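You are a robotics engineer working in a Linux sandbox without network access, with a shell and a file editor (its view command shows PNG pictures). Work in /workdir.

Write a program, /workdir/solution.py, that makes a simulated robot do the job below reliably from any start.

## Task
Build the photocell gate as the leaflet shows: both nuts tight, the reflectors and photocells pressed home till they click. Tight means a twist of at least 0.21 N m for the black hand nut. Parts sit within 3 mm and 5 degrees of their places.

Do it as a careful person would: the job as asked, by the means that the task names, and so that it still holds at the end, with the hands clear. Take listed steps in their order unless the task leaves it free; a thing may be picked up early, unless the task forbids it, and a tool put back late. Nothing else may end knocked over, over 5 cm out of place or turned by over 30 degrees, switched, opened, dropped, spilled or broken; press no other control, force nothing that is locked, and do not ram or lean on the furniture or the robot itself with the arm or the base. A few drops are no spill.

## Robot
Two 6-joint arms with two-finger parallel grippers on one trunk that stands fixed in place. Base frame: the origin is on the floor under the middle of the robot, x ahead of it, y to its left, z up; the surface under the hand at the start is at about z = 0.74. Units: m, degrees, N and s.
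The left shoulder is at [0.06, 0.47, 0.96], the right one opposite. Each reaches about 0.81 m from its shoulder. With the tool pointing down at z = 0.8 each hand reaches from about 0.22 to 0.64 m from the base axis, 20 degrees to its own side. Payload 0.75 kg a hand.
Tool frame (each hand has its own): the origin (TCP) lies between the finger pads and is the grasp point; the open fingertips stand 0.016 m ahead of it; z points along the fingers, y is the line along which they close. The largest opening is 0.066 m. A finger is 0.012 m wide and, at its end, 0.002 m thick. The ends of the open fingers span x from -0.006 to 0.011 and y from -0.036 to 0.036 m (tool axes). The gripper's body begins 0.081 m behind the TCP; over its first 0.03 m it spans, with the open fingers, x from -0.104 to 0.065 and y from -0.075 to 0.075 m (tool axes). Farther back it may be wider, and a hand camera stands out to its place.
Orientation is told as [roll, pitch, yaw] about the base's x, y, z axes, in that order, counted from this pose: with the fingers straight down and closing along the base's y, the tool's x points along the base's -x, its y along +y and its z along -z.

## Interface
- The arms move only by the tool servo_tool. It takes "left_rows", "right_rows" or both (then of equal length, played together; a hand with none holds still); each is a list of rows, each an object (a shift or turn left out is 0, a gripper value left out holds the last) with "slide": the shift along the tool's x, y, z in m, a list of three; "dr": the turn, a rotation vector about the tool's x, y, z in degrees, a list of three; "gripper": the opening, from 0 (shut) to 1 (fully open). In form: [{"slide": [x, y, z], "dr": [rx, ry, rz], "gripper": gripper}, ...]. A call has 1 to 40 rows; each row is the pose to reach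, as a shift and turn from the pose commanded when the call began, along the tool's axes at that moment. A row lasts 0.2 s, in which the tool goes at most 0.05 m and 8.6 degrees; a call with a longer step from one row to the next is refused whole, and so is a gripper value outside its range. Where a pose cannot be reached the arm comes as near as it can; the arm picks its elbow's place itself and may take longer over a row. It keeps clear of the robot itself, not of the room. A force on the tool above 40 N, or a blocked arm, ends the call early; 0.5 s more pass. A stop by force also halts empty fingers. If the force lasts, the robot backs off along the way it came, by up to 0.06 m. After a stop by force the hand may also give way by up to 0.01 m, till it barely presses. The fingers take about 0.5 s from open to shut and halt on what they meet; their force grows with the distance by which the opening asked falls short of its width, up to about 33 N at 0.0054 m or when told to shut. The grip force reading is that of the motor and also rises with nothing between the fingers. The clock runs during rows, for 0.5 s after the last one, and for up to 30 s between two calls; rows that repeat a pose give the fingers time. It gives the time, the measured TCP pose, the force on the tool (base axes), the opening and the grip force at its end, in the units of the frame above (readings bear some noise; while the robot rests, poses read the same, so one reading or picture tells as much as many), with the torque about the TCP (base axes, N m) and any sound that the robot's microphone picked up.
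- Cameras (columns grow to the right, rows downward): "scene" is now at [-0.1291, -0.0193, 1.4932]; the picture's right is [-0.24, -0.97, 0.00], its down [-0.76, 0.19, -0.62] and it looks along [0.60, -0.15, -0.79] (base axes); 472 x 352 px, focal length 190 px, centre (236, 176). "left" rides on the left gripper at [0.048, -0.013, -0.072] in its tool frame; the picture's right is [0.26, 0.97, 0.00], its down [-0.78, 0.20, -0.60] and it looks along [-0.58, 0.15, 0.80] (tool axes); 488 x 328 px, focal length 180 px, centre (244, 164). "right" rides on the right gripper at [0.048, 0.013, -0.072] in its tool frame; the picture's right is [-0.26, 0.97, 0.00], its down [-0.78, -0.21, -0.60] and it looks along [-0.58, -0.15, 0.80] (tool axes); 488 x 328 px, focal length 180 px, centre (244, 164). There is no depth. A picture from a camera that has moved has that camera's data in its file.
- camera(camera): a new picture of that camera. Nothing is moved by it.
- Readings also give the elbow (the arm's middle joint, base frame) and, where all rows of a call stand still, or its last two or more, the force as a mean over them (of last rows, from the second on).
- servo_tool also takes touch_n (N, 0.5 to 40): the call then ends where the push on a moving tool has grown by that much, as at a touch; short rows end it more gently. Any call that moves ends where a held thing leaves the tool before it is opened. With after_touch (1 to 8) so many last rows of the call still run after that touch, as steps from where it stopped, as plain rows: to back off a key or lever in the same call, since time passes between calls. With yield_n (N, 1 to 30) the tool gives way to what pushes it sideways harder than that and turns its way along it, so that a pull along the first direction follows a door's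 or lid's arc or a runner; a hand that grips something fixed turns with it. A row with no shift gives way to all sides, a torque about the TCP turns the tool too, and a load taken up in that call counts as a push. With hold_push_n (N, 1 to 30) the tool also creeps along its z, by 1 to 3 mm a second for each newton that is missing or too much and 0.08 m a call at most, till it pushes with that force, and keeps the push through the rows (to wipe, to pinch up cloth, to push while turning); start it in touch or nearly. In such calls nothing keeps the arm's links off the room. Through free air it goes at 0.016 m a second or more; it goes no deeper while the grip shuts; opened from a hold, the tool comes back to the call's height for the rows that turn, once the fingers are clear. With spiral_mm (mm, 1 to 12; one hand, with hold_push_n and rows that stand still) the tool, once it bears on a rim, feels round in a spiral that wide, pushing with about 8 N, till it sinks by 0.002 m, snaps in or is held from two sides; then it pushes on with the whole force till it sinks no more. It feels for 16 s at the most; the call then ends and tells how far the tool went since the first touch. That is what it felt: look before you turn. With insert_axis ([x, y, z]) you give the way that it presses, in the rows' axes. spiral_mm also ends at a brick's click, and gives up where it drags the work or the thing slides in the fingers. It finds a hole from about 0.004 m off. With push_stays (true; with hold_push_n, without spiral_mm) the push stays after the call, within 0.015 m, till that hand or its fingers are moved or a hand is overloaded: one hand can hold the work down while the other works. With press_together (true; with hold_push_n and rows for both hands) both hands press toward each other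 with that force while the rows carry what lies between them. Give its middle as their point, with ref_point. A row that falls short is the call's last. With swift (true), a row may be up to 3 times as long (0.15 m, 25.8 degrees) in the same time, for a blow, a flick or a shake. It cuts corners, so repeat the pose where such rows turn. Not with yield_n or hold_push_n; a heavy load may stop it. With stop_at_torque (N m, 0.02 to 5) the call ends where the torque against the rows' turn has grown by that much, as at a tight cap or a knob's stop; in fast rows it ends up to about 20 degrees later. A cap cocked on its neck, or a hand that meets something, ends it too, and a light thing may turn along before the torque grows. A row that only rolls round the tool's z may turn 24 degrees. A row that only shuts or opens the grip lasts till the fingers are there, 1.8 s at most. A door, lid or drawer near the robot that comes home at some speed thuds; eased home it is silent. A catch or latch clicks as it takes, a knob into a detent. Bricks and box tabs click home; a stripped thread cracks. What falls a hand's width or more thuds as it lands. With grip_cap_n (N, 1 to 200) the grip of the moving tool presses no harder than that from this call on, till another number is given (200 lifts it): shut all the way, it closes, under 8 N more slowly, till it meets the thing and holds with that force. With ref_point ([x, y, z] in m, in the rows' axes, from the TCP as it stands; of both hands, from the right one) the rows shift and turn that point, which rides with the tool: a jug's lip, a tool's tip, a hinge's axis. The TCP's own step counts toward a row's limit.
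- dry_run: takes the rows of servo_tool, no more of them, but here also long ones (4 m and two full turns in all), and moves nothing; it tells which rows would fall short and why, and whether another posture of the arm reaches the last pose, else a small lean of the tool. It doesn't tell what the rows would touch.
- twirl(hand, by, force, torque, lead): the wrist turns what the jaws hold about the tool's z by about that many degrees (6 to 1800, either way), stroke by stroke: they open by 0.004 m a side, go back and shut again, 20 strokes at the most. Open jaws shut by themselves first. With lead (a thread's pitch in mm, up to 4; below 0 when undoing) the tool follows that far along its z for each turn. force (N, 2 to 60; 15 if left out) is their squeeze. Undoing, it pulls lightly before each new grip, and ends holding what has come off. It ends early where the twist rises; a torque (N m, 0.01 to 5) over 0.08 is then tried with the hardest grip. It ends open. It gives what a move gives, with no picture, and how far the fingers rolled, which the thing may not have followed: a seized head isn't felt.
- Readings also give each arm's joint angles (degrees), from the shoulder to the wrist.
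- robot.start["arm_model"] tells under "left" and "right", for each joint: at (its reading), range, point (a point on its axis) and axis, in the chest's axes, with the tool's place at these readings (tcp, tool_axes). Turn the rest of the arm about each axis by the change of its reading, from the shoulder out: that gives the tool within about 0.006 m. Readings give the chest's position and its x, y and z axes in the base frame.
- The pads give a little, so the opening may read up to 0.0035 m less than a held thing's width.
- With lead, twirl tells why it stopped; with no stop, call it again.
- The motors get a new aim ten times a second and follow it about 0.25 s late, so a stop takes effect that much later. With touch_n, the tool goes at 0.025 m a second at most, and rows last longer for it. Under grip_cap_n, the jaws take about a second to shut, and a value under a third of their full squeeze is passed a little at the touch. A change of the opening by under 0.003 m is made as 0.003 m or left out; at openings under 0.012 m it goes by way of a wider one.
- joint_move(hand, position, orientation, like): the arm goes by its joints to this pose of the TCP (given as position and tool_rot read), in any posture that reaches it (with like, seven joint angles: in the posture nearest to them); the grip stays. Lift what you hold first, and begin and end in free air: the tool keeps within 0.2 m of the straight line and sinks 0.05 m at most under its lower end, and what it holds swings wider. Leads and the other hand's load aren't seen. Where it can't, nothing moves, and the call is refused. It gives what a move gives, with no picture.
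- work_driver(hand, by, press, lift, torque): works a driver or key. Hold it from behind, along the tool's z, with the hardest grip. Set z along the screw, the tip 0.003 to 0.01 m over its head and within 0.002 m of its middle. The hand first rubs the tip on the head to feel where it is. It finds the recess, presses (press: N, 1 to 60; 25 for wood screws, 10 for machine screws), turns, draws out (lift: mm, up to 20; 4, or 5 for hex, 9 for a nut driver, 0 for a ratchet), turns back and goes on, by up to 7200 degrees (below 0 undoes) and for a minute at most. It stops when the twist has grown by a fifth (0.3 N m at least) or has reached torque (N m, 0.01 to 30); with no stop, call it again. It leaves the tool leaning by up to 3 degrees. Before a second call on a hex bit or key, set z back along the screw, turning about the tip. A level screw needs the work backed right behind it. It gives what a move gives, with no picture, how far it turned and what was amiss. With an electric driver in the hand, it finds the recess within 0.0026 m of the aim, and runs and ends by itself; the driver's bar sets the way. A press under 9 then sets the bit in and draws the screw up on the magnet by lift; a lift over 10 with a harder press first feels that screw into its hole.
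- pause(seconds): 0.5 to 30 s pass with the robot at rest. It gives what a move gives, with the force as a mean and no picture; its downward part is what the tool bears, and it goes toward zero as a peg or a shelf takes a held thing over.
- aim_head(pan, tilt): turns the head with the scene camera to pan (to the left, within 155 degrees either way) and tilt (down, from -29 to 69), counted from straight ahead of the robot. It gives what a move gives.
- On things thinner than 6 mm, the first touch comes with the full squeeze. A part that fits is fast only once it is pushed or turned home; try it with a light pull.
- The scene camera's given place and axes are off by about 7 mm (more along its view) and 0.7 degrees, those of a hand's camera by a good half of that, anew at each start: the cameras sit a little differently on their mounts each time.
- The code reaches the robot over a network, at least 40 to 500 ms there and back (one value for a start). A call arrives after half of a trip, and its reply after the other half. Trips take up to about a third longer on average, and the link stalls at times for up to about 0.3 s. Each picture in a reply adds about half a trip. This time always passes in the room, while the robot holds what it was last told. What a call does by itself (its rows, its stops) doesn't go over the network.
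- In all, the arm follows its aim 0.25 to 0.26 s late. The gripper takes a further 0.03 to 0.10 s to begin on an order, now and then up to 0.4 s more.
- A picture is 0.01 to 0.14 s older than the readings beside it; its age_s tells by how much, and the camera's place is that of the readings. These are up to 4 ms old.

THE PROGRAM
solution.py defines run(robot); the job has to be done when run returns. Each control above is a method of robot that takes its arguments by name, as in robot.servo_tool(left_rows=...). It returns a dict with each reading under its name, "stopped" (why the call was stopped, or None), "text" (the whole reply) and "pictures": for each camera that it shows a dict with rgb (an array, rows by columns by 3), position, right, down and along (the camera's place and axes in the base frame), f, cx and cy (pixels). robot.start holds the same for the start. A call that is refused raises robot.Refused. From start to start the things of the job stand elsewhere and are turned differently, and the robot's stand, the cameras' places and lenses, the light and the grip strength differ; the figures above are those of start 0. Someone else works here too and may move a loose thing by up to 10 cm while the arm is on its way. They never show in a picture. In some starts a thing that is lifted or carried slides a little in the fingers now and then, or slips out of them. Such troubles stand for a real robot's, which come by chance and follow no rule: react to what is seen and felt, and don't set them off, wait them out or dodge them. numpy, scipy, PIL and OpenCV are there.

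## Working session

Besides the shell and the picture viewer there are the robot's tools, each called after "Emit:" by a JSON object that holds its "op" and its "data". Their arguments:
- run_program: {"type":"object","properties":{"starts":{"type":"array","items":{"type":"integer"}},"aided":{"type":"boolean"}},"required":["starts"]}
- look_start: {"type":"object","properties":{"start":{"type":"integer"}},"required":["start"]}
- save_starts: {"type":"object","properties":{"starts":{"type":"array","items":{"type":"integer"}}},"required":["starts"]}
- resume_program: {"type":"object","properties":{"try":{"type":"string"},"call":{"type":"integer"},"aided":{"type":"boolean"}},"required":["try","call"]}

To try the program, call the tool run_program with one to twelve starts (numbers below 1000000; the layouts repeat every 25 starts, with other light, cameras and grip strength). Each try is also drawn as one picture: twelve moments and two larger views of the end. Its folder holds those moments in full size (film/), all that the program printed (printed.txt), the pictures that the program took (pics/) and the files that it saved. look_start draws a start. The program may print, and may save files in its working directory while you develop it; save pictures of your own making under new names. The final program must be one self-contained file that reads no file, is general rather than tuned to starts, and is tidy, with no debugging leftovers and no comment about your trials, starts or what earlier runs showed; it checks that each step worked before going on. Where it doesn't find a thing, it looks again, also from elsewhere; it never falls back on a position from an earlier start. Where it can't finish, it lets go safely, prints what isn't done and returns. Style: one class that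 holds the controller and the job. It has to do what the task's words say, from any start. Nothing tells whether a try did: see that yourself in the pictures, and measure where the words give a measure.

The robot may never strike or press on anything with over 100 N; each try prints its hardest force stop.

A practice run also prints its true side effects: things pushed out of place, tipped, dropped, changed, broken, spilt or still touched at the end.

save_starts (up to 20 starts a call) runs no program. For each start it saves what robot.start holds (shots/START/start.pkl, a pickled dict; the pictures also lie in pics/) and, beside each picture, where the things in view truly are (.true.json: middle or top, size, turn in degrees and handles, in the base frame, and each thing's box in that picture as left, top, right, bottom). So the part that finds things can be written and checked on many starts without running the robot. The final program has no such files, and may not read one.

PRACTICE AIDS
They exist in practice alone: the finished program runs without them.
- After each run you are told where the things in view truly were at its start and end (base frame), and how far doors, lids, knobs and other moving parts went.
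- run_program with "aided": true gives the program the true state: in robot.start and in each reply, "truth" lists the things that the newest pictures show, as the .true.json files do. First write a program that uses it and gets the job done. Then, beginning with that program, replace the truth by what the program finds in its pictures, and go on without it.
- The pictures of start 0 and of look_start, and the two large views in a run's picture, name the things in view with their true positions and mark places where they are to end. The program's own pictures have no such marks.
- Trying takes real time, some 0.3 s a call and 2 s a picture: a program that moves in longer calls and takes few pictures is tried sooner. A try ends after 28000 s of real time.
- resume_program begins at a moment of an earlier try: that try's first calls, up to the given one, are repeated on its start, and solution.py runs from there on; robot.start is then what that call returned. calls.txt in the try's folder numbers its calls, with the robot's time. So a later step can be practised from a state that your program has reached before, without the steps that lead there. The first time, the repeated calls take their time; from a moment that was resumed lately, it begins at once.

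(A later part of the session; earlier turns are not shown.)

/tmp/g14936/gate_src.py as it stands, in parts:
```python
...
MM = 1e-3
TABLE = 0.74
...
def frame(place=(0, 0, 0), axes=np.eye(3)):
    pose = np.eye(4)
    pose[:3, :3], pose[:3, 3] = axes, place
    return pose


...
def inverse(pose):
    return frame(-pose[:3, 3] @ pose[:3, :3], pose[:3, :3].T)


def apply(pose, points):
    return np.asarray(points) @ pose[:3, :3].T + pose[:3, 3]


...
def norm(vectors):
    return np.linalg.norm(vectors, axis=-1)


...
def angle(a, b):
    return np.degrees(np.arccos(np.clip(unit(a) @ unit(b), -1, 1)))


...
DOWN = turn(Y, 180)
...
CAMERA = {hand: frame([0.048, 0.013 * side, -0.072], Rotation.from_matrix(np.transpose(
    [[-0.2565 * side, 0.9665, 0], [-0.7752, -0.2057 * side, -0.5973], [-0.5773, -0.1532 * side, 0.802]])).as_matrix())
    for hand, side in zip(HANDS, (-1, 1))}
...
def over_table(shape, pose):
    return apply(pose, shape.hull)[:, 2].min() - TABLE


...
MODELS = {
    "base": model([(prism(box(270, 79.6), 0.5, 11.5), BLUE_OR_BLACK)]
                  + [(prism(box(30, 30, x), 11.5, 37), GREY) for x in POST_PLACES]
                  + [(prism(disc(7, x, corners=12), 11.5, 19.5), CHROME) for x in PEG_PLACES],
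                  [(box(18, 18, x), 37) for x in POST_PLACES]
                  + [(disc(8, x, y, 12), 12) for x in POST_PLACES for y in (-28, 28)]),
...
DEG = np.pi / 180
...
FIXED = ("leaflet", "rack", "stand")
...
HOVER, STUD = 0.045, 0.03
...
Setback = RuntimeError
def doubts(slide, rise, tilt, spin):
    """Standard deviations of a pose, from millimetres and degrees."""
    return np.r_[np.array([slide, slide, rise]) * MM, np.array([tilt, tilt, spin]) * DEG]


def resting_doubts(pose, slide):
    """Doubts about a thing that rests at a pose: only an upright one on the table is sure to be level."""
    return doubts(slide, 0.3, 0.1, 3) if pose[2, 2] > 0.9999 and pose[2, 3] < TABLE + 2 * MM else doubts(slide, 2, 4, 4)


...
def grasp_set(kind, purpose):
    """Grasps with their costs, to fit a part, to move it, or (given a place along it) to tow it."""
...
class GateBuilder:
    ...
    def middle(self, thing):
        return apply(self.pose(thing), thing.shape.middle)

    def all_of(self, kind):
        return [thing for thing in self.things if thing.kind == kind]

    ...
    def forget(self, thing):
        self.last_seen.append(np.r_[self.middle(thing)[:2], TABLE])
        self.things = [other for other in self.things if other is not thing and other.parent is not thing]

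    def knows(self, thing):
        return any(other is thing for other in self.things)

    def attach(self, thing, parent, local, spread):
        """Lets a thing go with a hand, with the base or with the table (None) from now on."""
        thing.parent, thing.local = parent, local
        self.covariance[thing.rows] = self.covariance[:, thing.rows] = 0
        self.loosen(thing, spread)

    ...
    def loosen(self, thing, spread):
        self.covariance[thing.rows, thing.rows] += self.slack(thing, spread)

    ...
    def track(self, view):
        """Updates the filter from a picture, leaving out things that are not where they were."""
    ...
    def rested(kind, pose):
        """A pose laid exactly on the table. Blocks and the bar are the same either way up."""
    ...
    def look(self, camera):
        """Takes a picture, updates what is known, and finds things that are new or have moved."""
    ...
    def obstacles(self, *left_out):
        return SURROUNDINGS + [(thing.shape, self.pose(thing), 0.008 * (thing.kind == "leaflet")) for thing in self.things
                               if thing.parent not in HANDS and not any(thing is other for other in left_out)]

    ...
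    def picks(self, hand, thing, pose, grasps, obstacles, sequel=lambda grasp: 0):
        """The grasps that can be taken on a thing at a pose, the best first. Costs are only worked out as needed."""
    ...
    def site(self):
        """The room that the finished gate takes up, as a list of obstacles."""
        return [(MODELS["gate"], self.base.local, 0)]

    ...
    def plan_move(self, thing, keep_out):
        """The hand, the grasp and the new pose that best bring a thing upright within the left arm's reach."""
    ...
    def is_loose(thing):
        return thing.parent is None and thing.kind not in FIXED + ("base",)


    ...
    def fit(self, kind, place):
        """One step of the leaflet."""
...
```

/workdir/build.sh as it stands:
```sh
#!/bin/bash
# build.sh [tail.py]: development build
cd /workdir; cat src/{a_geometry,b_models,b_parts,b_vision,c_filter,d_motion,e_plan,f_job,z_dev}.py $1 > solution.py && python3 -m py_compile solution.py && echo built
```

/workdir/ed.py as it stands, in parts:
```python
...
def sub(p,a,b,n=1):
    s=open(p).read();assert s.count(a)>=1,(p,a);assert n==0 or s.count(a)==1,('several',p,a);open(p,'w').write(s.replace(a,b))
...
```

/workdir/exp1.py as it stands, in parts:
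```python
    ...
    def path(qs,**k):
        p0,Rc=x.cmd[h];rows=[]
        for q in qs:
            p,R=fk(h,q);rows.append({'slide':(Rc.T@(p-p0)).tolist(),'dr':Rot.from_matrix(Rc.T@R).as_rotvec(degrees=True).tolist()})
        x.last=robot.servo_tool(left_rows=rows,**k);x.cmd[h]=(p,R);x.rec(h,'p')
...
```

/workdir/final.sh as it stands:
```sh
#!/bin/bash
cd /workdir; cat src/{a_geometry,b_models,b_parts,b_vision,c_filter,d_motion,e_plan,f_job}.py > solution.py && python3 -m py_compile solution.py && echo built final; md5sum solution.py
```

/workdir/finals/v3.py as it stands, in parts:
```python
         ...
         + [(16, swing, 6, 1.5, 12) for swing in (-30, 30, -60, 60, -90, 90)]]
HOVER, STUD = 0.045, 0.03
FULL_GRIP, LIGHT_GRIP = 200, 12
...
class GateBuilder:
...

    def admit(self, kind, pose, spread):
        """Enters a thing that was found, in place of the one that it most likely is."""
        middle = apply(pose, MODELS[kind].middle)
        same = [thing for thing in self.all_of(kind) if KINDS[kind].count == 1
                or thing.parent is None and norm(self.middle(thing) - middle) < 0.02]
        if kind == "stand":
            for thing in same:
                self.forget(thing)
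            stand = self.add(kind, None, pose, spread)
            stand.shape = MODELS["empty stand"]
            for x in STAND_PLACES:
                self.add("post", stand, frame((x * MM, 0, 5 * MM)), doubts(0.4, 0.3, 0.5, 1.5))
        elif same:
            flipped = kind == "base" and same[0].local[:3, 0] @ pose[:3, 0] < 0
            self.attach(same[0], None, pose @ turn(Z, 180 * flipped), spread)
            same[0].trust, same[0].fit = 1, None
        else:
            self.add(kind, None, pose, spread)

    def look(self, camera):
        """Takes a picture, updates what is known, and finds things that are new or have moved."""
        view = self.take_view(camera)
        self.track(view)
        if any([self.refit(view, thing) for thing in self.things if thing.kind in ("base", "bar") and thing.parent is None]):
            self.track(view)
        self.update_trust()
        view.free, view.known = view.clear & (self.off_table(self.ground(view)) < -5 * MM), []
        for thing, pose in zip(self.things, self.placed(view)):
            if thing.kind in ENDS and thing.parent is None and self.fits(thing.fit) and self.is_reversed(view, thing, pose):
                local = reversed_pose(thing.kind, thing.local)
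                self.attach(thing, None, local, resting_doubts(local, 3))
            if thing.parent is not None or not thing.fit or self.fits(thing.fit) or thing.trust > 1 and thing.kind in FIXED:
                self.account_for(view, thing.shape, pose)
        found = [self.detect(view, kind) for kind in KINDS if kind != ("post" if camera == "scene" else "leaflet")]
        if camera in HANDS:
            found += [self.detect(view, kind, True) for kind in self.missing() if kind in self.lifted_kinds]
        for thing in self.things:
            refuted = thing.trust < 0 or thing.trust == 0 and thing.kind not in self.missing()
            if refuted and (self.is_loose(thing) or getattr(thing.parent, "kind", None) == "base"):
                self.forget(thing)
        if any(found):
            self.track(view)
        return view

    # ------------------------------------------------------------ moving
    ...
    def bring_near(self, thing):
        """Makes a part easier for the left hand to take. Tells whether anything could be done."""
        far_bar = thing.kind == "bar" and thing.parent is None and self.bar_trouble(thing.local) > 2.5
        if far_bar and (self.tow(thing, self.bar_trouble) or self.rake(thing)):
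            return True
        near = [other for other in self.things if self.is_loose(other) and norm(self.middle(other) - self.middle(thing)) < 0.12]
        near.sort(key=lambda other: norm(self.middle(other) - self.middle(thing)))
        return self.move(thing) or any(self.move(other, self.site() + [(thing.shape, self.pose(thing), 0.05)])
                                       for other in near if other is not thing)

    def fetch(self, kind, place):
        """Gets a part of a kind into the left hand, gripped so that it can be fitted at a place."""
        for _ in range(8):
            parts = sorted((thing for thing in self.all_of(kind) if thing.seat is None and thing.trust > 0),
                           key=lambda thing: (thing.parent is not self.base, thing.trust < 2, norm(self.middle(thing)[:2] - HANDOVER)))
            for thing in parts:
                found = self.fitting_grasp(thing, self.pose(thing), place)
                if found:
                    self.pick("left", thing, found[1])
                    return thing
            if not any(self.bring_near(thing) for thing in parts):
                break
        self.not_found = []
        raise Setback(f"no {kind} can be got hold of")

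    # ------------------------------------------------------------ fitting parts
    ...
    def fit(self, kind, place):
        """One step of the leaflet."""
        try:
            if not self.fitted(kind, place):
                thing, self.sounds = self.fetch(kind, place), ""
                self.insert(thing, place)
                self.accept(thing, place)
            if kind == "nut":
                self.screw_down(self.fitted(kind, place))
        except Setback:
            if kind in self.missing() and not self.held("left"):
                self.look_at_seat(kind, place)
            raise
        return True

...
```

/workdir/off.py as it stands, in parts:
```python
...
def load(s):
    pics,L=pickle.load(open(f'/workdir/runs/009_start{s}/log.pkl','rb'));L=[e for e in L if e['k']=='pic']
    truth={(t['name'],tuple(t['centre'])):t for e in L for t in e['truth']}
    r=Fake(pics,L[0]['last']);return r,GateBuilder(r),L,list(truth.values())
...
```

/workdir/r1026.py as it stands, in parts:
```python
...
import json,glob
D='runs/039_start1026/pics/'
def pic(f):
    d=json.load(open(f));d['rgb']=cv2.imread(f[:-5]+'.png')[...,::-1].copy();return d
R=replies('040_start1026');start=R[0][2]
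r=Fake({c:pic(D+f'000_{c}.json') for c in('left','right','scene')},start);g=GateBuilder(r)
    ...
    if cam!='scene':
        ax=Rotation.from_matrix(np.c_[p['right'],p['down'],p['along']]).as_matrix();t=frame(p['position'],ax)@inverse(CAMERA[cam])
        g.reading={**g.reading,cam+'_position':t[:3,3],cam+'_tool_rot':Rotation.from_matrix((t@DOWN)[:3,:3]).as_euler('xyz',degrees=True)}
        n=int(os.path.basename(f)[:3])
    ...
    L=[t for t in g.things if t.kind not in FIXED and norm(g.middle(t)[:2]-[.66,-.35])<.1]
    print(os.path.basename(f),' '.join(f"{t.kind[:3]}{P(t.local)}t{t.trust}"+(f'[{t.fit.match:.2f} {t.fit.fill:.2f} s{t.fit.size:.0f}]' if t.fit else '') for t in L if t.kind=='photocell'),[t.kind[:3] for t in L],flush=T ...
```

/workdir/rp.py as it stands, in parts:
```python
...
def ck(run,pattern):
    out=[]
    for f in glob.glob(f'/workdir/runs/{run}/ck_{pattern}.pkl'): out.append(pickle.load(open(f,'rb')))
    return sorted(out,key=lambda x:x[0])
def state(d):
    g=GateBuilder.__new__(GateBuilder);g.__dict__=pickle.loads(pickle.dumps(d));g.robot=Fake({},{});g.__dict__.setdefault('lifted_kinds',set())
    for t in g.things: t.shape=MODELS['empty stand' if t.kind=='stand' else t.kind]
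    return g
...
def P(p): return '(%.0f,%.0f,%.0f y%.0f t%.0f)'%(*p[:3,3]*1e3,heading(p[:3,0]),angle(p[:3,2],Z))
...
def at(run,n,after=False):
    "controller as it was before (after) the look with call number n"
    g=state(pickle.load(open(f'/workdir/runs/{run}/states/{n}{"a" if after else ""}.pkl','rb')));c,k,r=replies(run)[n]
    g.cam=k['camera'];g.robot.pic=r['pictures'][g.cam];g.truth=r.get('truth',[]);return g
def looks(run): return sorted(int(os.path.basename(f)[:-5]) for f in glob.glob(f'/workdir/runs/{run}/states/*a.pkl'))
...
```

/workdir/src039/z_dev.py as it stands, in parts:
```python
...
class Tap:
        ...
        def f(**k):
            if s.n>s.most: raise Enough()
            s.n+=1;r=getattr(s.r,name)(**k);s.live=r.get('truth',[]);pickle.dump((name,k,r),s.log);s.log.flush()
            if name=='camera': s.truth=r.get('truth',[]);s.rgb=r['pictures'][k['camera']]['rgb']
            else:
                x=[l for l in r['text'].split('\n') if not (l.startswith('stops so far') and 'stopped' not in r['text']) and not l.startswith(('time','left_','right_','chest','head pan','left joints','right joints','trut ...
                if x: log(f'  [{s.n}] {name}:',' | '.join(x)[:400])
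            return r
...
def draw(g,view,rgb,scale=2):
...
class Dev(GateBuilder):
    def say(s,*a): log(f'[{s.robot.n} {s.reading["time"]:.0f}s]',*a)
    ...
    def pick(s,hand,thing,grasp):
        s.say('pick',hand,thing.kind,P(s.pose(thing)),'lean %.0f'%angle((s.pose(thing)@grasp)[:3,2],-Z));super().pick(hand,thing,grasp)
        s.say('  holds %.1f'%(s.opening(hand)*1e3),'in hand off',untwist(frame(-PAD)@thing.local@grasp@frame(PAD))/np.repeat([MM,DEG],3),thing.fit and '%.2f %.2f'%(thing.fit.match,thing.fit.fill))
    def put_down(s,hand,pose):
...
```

View /tmp/v.png

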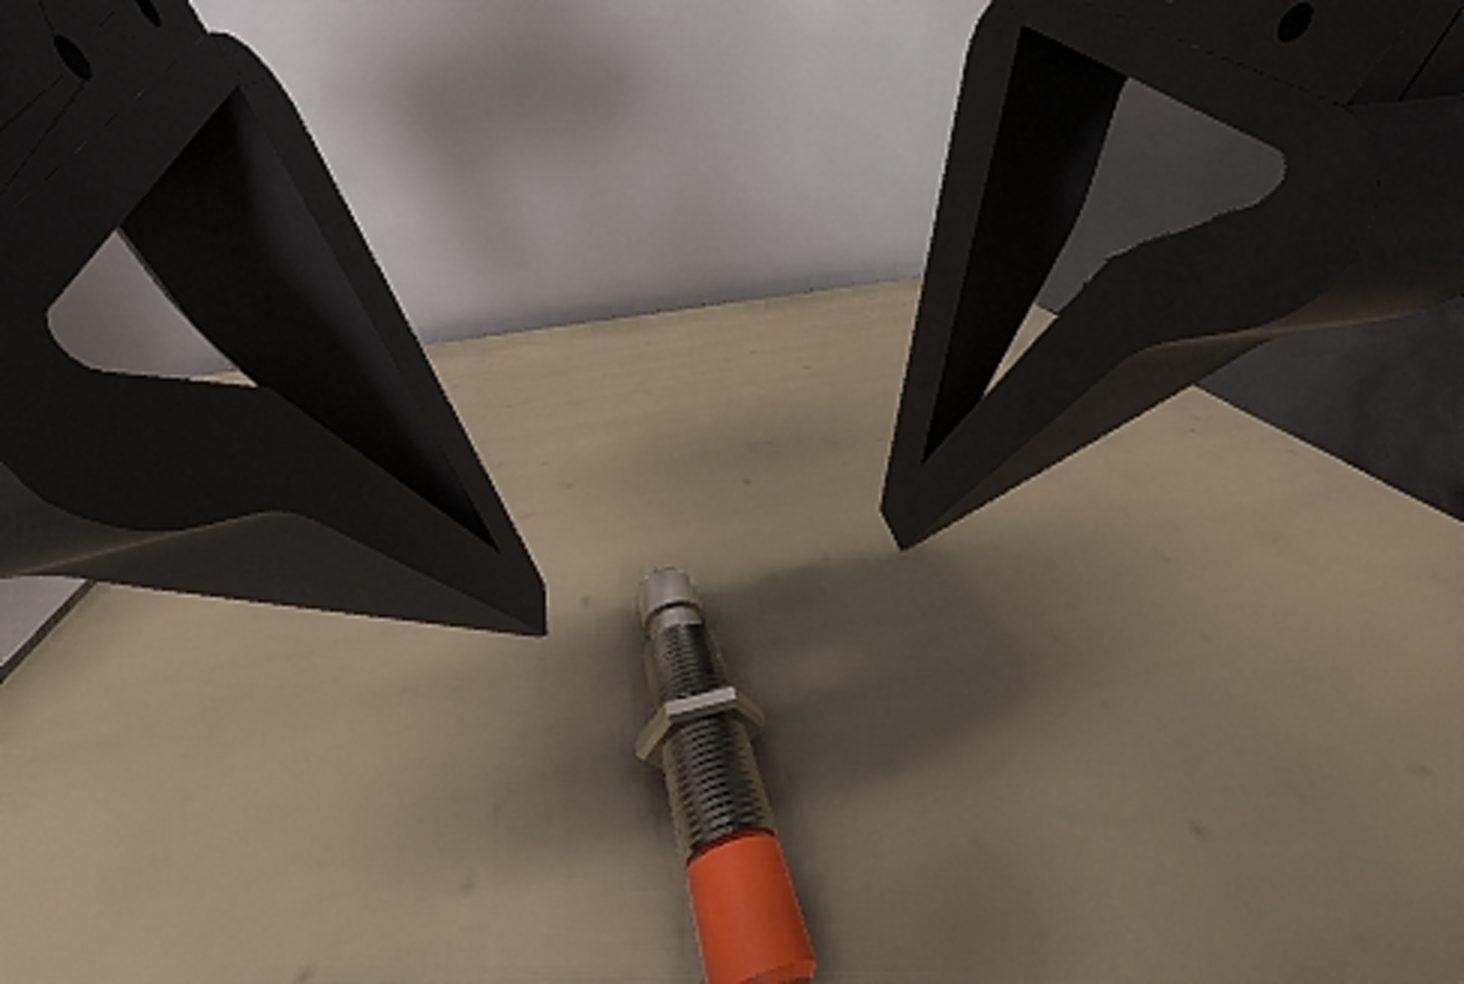

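```bash
cd /workdir; export OMP_NUM_THREADS=1 OPENBLAS_NUM_THREADS=1; cat -n runs/039_start1026/printed.txt; cat > s1026.py <<'E'
from rp import *
import json,glob
D='runs/039_start1026/pics/'
def pic(f):
    d=json.load(open(f));d['rgb']=cv2.imread(f[:-5]+'.png')[...,::-1].copy();return d
n,d=ck('040_start1026','photocell52_691')[0]
for seed in range(10):
    g=state(d);g.random=np.random.default_rng(seed);t=[x for x in g.all_of('photocell') if x.seat is None][0]
    if seed==0: print('sd',np.sqrt(np.diag(g.covariance[t.rows,t.rows]))/np.repeat([MM,DEG],3),P(t.local))
    g.robot.pic=p=pic(D+'793_right.json');cam='right'
    ax=Rotation.from_matrix(np.c_[p['right'],p['down'],p['along']]).as_matrix();t=frame(p['position'],ax)@inverse(CAMERA[cam])
    g.reading={**g.reading,cam+'_position':t[:3,3],cam+'_tool_rot':Rotation.from_matrix((t@DOWN)[:3,:3]).as_euler('xyz',degrees=True)}
    v=g.look(cam)
    for t in g.things:
        if t.seat is None and t.kind not in FIXED+('base',):
            pl=g.plan_move(t,g.site());print(seed,t.kind,P(t.local),g.middle(t)*1e3,'over %.1f'%(over_table(t.shape,t.local)*1e3),t.trust,t.fit and '%.2f %.2f'%(t.fit.match,t.fit.fill),pl and pl[0])
    if seed==0: cv2.imwrite('/tmp/v.png',draw(g,v,p['rgb'],3))
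E
python3 s1026.py
```

```text
     1	Setback: the nut is not where it was
     2	Setback: no photocell can be got hold of
     3	Setback: no photocell can be got hold of
     4	Setback: no photocell can be got hold of
     5	Setback: no photocell can be got hold of
     6	Setback: no photocell can be got hold of
     7	Setback: no photocell can be got hold of
     8	Setback: no photocell can be got hold of
     9	Setback: no photocell can be got hold of
    10	Setback: no photocell can be got hold of
    11	Setback: no photocell can be got hold of
    12	Setback: no photocell can be got hold of
    13	Not done: the photocell at 52 mm from the middle of the base.
sd [ 3.9   1.77  3.16  1.68  3.09 10.84] (613,-357,749 y85 t92)
0 photocell (611,-359,752 y93 t98) [ 653.03 -358.24  745.35] over -7.7 3 0.73 0.84 None
1 photocell (611,-359,750 y92 t89) [ 653.54 -357.58  750.87] over -1.7 3 0.82 0.84 right
2 photocell (611,-359,750 y92 t89) [ 653.51 -357.62  750.96] over -1.6 3 0.82 0.83 right
3 photocell (611,-359,750 y92 t89) [ 653.51 -357.61  750.88] over -1.6 3 0.79 0.83 right
4 photocell (611,-359,750 y92 t89) [ 653.7  -357.68  750.81] over -1.7 3 0.82 0.84 right
5 photocell (611,-359,751 y92 t91) [ 653.97 -357.71  750.63] over -1.8 3 0.79 0.84 right
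6 photocell (610,-359,750 y92 t87) [ 652.63 -357.74  751.82] over -0.7 3 0.81 0.82 right
7 photocell (611,-359,750 y92 t89) [ 653.49 -357.66  751.04] over -1.5 3 0.81 0.84 right
8 photocell (611,-359,750 y92 t89) [ 653.59 -357.6   751.  ] over -1.5 3 0.80 0.84 right
9 photocell (611,-359,750 y92 t89) [ 653.68 -357.6   750.85] over -1.7 3 0.79 0.84 right
```

```bash
cd /workdir; export OMP_NUM_THREADS=1 OPENBLAS_NUM_THREADS=1; cat ed.py; cat > e1.py <<'E'
from ed import *
sub(F,'''    def admit(self, kind, pose, spread):''','''    def keep_above_table(self):
        """Lays back on the table what a mistaken fit has put into it."""
        for thing in self.things:
            if self.is_loose(thing) and over_table(thing.shape, thing.local) < -4 * MM:
                local = self.rested(thing.kind, thing.local)
                self.attach(thing, None, local, resting_doubts(local, 3))

    def admit(self, kind, pose, spread):''')
sub(F,'''        if any(found):
            self.track(view)
        return view''','''        if any(found):
            self.track(view)
        self.keep_above_table()
        return view''')
sub(J,'''                break
        self.not_found = []
        raise Setback(f"no {kind} can be got hold of")''','''                break
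        # The parts, or what lies around them, may not be as they seem: they are looked for anew.
        for thing in self.things:
            if self.is_loose(thing) and any(norm(self.middle(thing) - self.middle(part)) < NEIGHBOURS for part in parts):
                self.forget(thing)
        self.not_found = []
        raise Setback(f"no {kind} can be got hold of")''')
sub(J,'''norm(self.middle(other) - self.middle(thing)) < 0.12]''','''norm(self.middle(other) - self.middle(thing)) < BESIDE]''')
sub(J,'NEIGHBOURS','BESIDE')
sub(F,'HOVER, STUD = 0.045, 0.03','HOVER, STUD, BESIDE = 0.045, 0.03, 0.12')
E
python3 e1.py; diff -r src039 src; python3 s1026.py | head -3
cat > sunk.py <<'E'
from rp import *
import glob,collections
worst=collections.defaultdict(list)
for run in sorted(glob.glob('runs/03[345]_*')+glob.glob('runs/040_*')):
    for f in glob.glob(run+'/states/*a.pkl'):
        d=pickle.load(open(f,'rb'))
        for t in d['things']:
            if t.parent is None and t.kind not in FIXED+('base',):
                o=over_table(MODELS[t.kind],t.local)*1e3
                if o<-2.5: worst[(run,t.kind,t.local[2,2]>.9)].append((int(os.path.basename(f)[:-5]),round(o,1)))
for k,v in worst.items(): print(k,len(v),min(x[1] for x in v),sorted(v)[:6])
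E
timeout 400 python3 sunk.py; for s in 1 26; do cat shots/$s/pics/000_scene.true.json | python3 -c "
import json,sys
print([(t['centre'],t['tilt']) for t in json.load(sys.stdin)['things'] if 'photocell' in t['name']])"; done
```

```text
A='src/a_geometry.py';M='src/b_models.py';PA='src/b_parts.py';V='src/b_vision.py';F='src/c_filter.py';D='src/d_motion.py';PL='src/e_plan.py';J='src/f_job.py';ZD='src/z_dev.py'
def sub(p,a,b,n=1):
    s=open(p).read();assert s.count(a)>=1,(p,a);assert n==0 or s.count(a)==1,('several',p,a);open(p,'w').write(s.replace(a,b))
def between(p,a,b,new):
    s=open(p).read();i=s.index(a);j=s.index(b,i+1) if b else len(s);open(p,'w').write(s[:i]+new+s[j:])
diff -r src039/c_filter.py src/c_filter.py
59c59
< HOVER, STUD = 0.045, 0.03
---
> HOVER, STUD, BESIDE = 0.045, 0.03, 0.12
549a550,556
>     def keep_above_table(self):
>         """Lays back on the table what a mistaken fit has put into it."""
>         for thing in self.things:
>             if self.is_loose(thing) and over_table(thing.shape, thing.local) < -4 * MM:
>                 local = self.rested(thing.kind, thing.local)
>                 self.attach(thing, None, local, resting_doubts(local, 3))
> 
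591a599
>         self.keep_above_table()
diff -r src039/f_job.py src/f_job.py
188c188
<         near = [other for other in self.things if self.is_loose(other) and norm(self.middle(other) - self.middle(thing)) < 0.12]
---
>         near = [other for other in self.things if self.is_loose(other) and norm(self.middle(other) - self.middle(thing)) < BESIDE]
204a205,208
>         # The parts, or what lies around them, may not be as they seem: they are looked for anew.
>         for thing in self.things:
>             if self.is_loose(thing) and any(norm(self.middle(thing) - self.middle(part)) < BESIDE for part in parts):
>                 self.forget(thing)
sd [ 3.9   1.77  3.16  1.68  3.09 10.84] (613,-357,749 y85 t92)
0 photocell (611,-360,749 y92 t84) [ 653.03 -358.24  753.21] over 0.5 3 0.73 0.84 right
1 photocell (611,-359,750 y92 t89) [ 653.54 -357.58  750.87] over -1.7 3 0.82 0.84 right
('runs/033_start1001', 'photocell', np.False_) 84 -14.1 [(69, np.float64(-2.7)), (71, np.float64(-3.5)), (96, np.float64(-3.5)), (100, np.float64(-2.7)), (102, np.float64(-2.7)), (106, np.float64(-3.0))]
('runs/033_start131', 'photocell', np.False_) 2 -2.7 [(12, np.float64(-2.6)), (14, np.float64(-2.7))]
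('runs/034_start151', 'photocell', np.False_) 78 -9.8 [(166, np.float64(-6.2)), (168, np.float64(-5.1)), (174, np.float64(-4.5)), (176, np.float64(-4.5)), (181, np.float64(-4.5)), (184, np.float64(-4.5))]
('runs/040_start1026', 'photocell', np.False_) 37 -5.1 [(14, np.float64(-2.6)), (171, np.float64(-3.9)), (191, np.float64(-2.7)), (193, np.float64(-2.8)), (198, np.float64(-2.8)), (200, np.float64(-2.8))]
[([0.279, -0.337, 0.783], 0), ([0.374, -0.136, 0.783], 0), ([0.661, -0.349, 0.753], 90)]
[([0.279, -0.337, 0.783], 0), ([0.374, -0.136, 0.783], 0), ([0.661, -0.349, 0.753], 90)]
```

```bash
cd /workdir; export OMP_NUM_THREADS=1 OPENBLAS_NUM_THREADS=1; cat > semi.py <<'E'
from rp import *
for run in sys.argv[1:]:
    mine=None;out=[];bad=0;tot=0
    for n in looks(run):
        if not os.path.exists(f'runs/{run}/states/{n}.pkl'): continue
        g=at(run,n);L=[t for t in g.all_of('photocell') if t.parent is None and t.local[2,2]<.7]
        if not L:
            if mine is not None: out.append(f'{n}:gone');mine=None
            continue
        t=L[0];old=over_table(t.shape,t.local)
        if mine is not None:
            t.local=mine[0];g.covariance[t.rows]=g.covariance[:,t.rows]=0;g.covariance[t.rows,t.rows]=mine[1]
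        p=g.robot.pic;eye=np.array(p['position']);d=g.middle(t)-eye
        px=np.array([d@p['right'],d@p['down']])/max(d@p['along'],1e-3)*p['f']
        if abs(px[0])<270 and abs(px[1])<190:
            g.look(g.cam)
            if not g.knows(t): out.append(f'{n}:FORGOT');mine=None;continue
            if t.fit:
                ok=bool(next(g.picks('right',t,t.local,grasp_set('photocell','move'),g.obstacles(t)),None) or next(g.picks('left',t,t.local,grasp_set('photocell','move'),g.obstacles(t)),None));tot+=1;bad+=not ok
                out.append(f"{n}:d{norm(d)*100:.0f} h{(apply(t.local,Z*.057)[2]-TABLE)*1e3:.0f} t{angle(t.local[:3,2],Z):.0f}{'' if ok else ' NO'}")
        else: g.loosen(t,doubts(1.5,.5,1.5,2))
        mine=(t.local,g.covariance[t.rows,t.rows].copy())
    print(run,'no grasp after',bad,'of',tot,'|',' | '.join(out),flush=True)
E
(timeout 500 python3 semi.py 033_start1001 033_start131 > /tmp/a.txt 2>&1 &  timeout 500 python3 semi.py 034_start151 040_start1026 > /tmp/b.txt 2>&1; wait); cat /tmp/a.txt /tmp/b.txt
```

```text
033_start1001 no grasp after 0 of 38 | 69:d54 h11 t86 | 71:d54 h10 t85 | 100:d28 h10 t88 | 102:d27 h10 t88 | 106:d28 h10 t88 | 116:d57 h10 t88 | 141:d11 h10 t88 | 143:d9 h11 t88 | 148:d9 h11 t89 | 158:d56 h11 t89 | 184:d52 h11 t89 | 186:d51 h11 t89 | 201:d57 h10 t90 | 238:d69 h11 t91 | 240:d68 h10 t91 | 244:d68 h10 t91 | 291:d77 h8 t94 | 338:d58 h10 t93 | 340:d58 h9 t91 | 357:d69 h9 t92 | 359:d57 h11 t90 | 389:d80 h8 t93 | 515:d16 h13 t89 | 517:d14 h13 t89 | 526:d15 h12 t89 | 644:d43 h11 t89 | 660:d57 h15 t84 | 662:d56 h12 t86 | 668:d56 h12 t86 | 692:d46 h13 t89 | 710:d58 h12 t90 | 713:d57 h11 t91 | 719:d57 h11 t91 | 740:d12 h15 t84 | 744:d10 h11 t90 | 751:gone | 758:d12 h13 t85 | 762:d12 h13 t84 | 764:d11 h13 t84 | 770:gone
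033_start131 no grasp after 0 of 1 | 14:d29 h10 t90 | 16:FORGOT
034_start151 no grasp after 5 of 40 | 16:d47 h12 t89 | 19:d63 h11 t87 | 21:d69 h11 t88 | 45:d55 h11 t90 | 47:d55 h12 t89 | 77:d51 h13 t89 | 95:d57 h12 t90 | 121:d82 h12 t90 | 125:d28 h12 t89 | 127:d26 h12 t89 | 141:d55 h12 t90 | 184:d55 h12 t90 | 208:d73 h10 t93 | 211:d69 h11 t92 | 213:d68 h11 t92 | 217:d69 h12 t92 | 259:d70 h13 t91 | 315:d60 h12 t90 | 317:d59 h13 t90 | 337:d56 h13 t89 | 460:d55 h12 t91 | 473:d90 h13 t90 | 559:d14 h13 t88 | 561:d12 h10 t91 | 570:d13 h10 t91 NO | 580:d56 h10 t91 NO | 674:d42 h10 t91 NO | 690:d56 h10 t91 NO | 692:d56 h15 t84 | 696:d56 h10 t88 NO | 718:d47 h10 t88 | 734:d57 h15 t85 | 736:d56 h9 t88 | 740:d57 h10 t88 | 759:d13 h15 t84 | 762:d12 h13 t85 | 764:d10 h14 t84 | 770:gone | 777:d12 h14 t85 | 781:d14 h14 t84 | 783:d12 h14 t84 | 788:gone
040_start1026 no grasp after 0 of 44 | 16:d47 h11 t89 | 19:d64 h10 t91 | 21:d68 h10 t91 | 30:d53 h10 t91 | 49:d54 h11 t92 | 52:d54 h11 t92 | 81:d50 h12 t90 | 97:d55 h10 t92 | 128:d27 h10 t92 | 130:d26 h11 t93 | 145:d57 h9 t94 | 171:d76 h15 t84 | 191:d56 h15 t84 | 218:d69 h11 t91 | 220:d68 h10 t92 | 224:d69 h11 t92 | 274:d78 h15 t84 | 323:d60 h11 t90 | 325:d59 h13 t89 | 342:d69 h13 t89 | 344:d56 h11 t91 | 369:d80 h10 t92 | 390:d58 h10 t92 | 489:d15 h13 t89 | 491:d13 h13 t89 | 497:d13 h10 t91 | 508:d58 h10 t91 | 598:d42 h8 t94 | 600:d41 h8 t94 | 605:d41 h11 t91 | 615:d58 h15 t84 | 617:d58 h15 t84 | 623:d58 h15 t84 | 646:d46 h11 t89 | 666:d59 h15 t84 | 668:d58 h15 t84 | 672:d58 h15 t84 | 690:d80 h15 t85 | 694:d10 h10 t88 | 697:d13 h11 t88 | 699:d10 h11 t89 | 704:gone | 711:d12 h12 t90 | 715:d14 h11 t90 | 717:d12 h11 t90 | 721:gone
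```

```bash
cd /workdir; cat > e2.py <<'E'
from ed import *
sub(J,'''        """One step of the leaflet."""
        try:''','''        """One step of the leaflet."""
        self.sounds = ""
        try:''')
E
python3 e2.py; cat > tf.py <<'E'

Dev.block=1
def pm(s,thing,keep_out):
    if Dev.block: Dev.block-=1;s.say('no plan on purpose');return None
    return GateBuilder.plan_move(s,thing,keep_out)
Dev.plan_move=pm
E
./build.sh tf.py; grep -n "checkpoint photocell52" runs/040_start1026/log.txt; sed -n 688,693p runs/040_start1026/calls.txt
```

```text
built
194:[691 1558s] checkpoint photocell52_691
197:[695 1570s] checkpoint photocell52_695
688 1555.2 s servo_tool
689 1556.7 s servo_tool
690 1556.9 s camera
691 1558.5 s pause
692 1562.1 s servo_tool
693 1567.8 s servo_tool
```

Emit:
{"op": "resume_program", "data": {"try": "040_start1026", "call": 691, "aided": true}}

```text
start 1026: the program ran to its end; ended at 1715 s after 72 calls; force stops 0; side effects: none; picture: runs/041_start1026/film.png
truly, at the start (base frame, m): gate base middle [0.422, 0.052, 0.759], turned 20.0 degrees; gate post middle [0.56, 0.296, 0.816], turned -90.0 degrees; guide block middle [0.349, 0.241, 0.755], turned 87.0 degrees; gate post middle [0.56, 0.244, 0.816], turned -90.0 degrees; guide block middle [0.637, 0.348, 0.755], turned -159.0 degrees; cross bar middle [0.621, 0.037, 0.747], turned -82.0 degrees; black hand nut middle [0.417, -0.077, 0.748], turned 77.0 degrees; black hand nut middle [0.632, -0.378, 0.748], turned -100.0 degrees; barrel photocell middle [0.279, -0.337, 0.783], turned -83.0 degrees; reflector middle [0.712, -0.31, 0.747], turned 20.0 degrees; barrel photocell middle [0.374, -0.136, 0.783], turned 121.0 degrees; reflector middle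 [0.256, -0.17, 0.747], turned 51.0 degrees; barrel photocell middle [0.661, -0.349, 0.753], turned 92.0 degrees; reflector middle [0.473, -0.307, 0.747], turned 8.0 degrees
truly, at the end (base frame, m): gate base middle [0.359, 0.282, 0.759], turned 85.0 degrees; gate post middle [0.35, 0.175, 0.825], turned -96.0 degrees; guide block middle [0.351, 0.174, 0.793], turned 84.0 degrees; gate post middle [0.367, 0.389, 0.825], turned -7.0 degrees; guide block middle [0.368, 0.39, 0.793], turned -97.0 degrees; cross bar middle [0.358, 0.282, 0.875], turned -94.0 degrees; black hand nut middle [0.367, 0.389, 0.891], turned 134.0 degrees; black hand nut middle [0.35, 0.175, 0.891], turned 116.0 degrees; barrel photocell middle [0.358, 0.282, 0.886], turned -40.0 degrees; reflector middle [0.355, 0.23, 0.761], turned 76.0 degrees; barrel photocell middle [0.362, 0.334, 0.885], turned 178.0 degrees; reflector middle [0.363, 0.334, 0.761], turned -165.0 degrees; barrel photocell middle [0.355, 0.23, 0.886], turned 178.0 degrees; reflector middle [0.359, 0.282, 0.761], turned 61.0 degrees
restored /workdir/runs/040_start1026/ck_photocell52_691.pkl
Setback: no photocell can be got hold of
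The gate is built.
LEFT [] 763 calls cpu 12
```

```bash
cd /workdir; cut -c1-260 runs/041_start1026/log.txt | grep -v "bear 10"
```

```text
[692 1560s] checkpoint photocell52_692
[692 1560s] no plan on purpose
SETBACK no photocell can be got hold of
[695 1565s] search ['photocell']
[700 1577s] searched [] bas(356,277,742 y-95 t0)t3 pho(611,-359,750 y92 t87)t1
[701 1579s] checkpoint photocell52_701
[701 1579s] pick right photocell (611,-359,750 y92 t87) lean 13
[710 1593s]   holds 16.5 in hand off [-0.5  0.1 -1.1 -0.4 -0.  -0.5] 0.85 0.90
[717 1609s]   put at (319,-17,753 y150 t90) now (317,-17,748 y150 t85) 0.83 0.81
[717 1609s] pick left photocell (317,-17,748 y150 t85) lean 28
[727 1637s]   holds 16.2 in hand off [-1.3  0.3  0.2  0.6 -0.3  0.1] 0.84 0.65
[729 1646s]   SLID photocell [ 0.   0.   0.3 -0.6  2.4 -0.3] 1 0.82 0.63
[734 1655s]   put at (480,500,740 y-161 t0) now (480,499,740 y-161 t0) 0.87 0.62
[734 1655s] pick left photocell (480,499,740 y-161 t0) lean 0
[742 1668s]   holds 16.5 in hand off [-0.9  0.2 -0.9  0.9 -0.4  0. ] 0.81 0.66
[746 1677s]     settle 0 [-0.1 -0.5 -1.9] -> [-0.1 -0.5 -1.9]
[746 1677s]   lined up [0. 0.] photocell est [ 52.3   0.5 190.7] z-axis [ 0.3 -0.1] yaw -30.3 fit 0.73 0.58 0.81 TRUE [ 50.3  -1.6 192. ] tilt 0 yaw 3
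[750 1684s]   feel_in True sunk 8.2
[752 1688s]     bear 12 w 0 moved [-0.   0.1 -0.5] foot [ 52.7   1.4 102. ] [1.3, -1.3, 11.8] 
  [753] servo_tool: heard: snap
[753 1689s]     bear 20 w 0 moved [-0.3 -0.2 -1.3] foot [ 52.9   1.2 100.7] [-1.4, 0.4, 19.0] 
[754 1690s]     bear 0 w 0 moved [-0.4 -0.3  0.1] foot [ 53.2   0.8 100.8] [-3.3, 0.7, -2.6] 
[754 1690s]   press_home True sunk 41.2
[758 1695s]   accept? photocell est [ 51.7   0.1 144.3] z-axis [ 0.3 -0.3] yaw -0.2 fit 0.71 0.50 0.73 TRUE [ 52.2   0.5 146. ] tilt 0 yaw 3
[758 1695s] DONE photocell 52
[762 1707s] LEAN -1.27 +-0.18 TRUE -0.7 base [0.359, 0.282, 0.759] 85.0 posts [(-1, 0.825), (-2, 0.825)]
[763 1715s] LEFT []
```

```bash
cd /workdir; ./final.sh; cp solution.py finals/v4.py; rm -rf src042; cp -r src src042; diff finals/v3.py finals/v4.py
```

```text
built final
56089584102bfceb4218f615286f94ac  solution.py
527c527
< HOVER, STUD = 0.045, 0.03
---
> HOVER, STUD, BESIDE = 0.045, 0.03, 0.12
1017a1018,1024
>     def keep_above_table(self):
>         """Lays back on the table what a mistaken fit has put into it."""
>         for thing in self.things:
>             if self.is_loose(thing) and over_table(thing.shape, thing.local) < -4 * MM:
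>                 local = self.rested(thing.kind, thing.local)
>                 self.attach(thing, None, local, resting_doubts(local, 3))
> 
1059a1067
>         self.keep_above_table()
1668c1676
<         near = [other for other in self.things if self.is_loose(other) and norm(self.middle(other) - self.middle(thing)) < 0.12]
---
>         near = [other for other in self.things if self.is_loose(other) and norm(self.middle(other) - self.middle(thing)) < BESIDE]
1684a1693,1696
>         # The parts, or what lies around them, may not be as they seem: they are looked for anew.
>         for thing in self.things:
>             if self.is_loose(thing) and any(norm(self.middle(thing) - self.middle(part)) < BESIDE for part in parts):
>                 self.forget(thing)
1945a1958
>         self.sounds = ""
```

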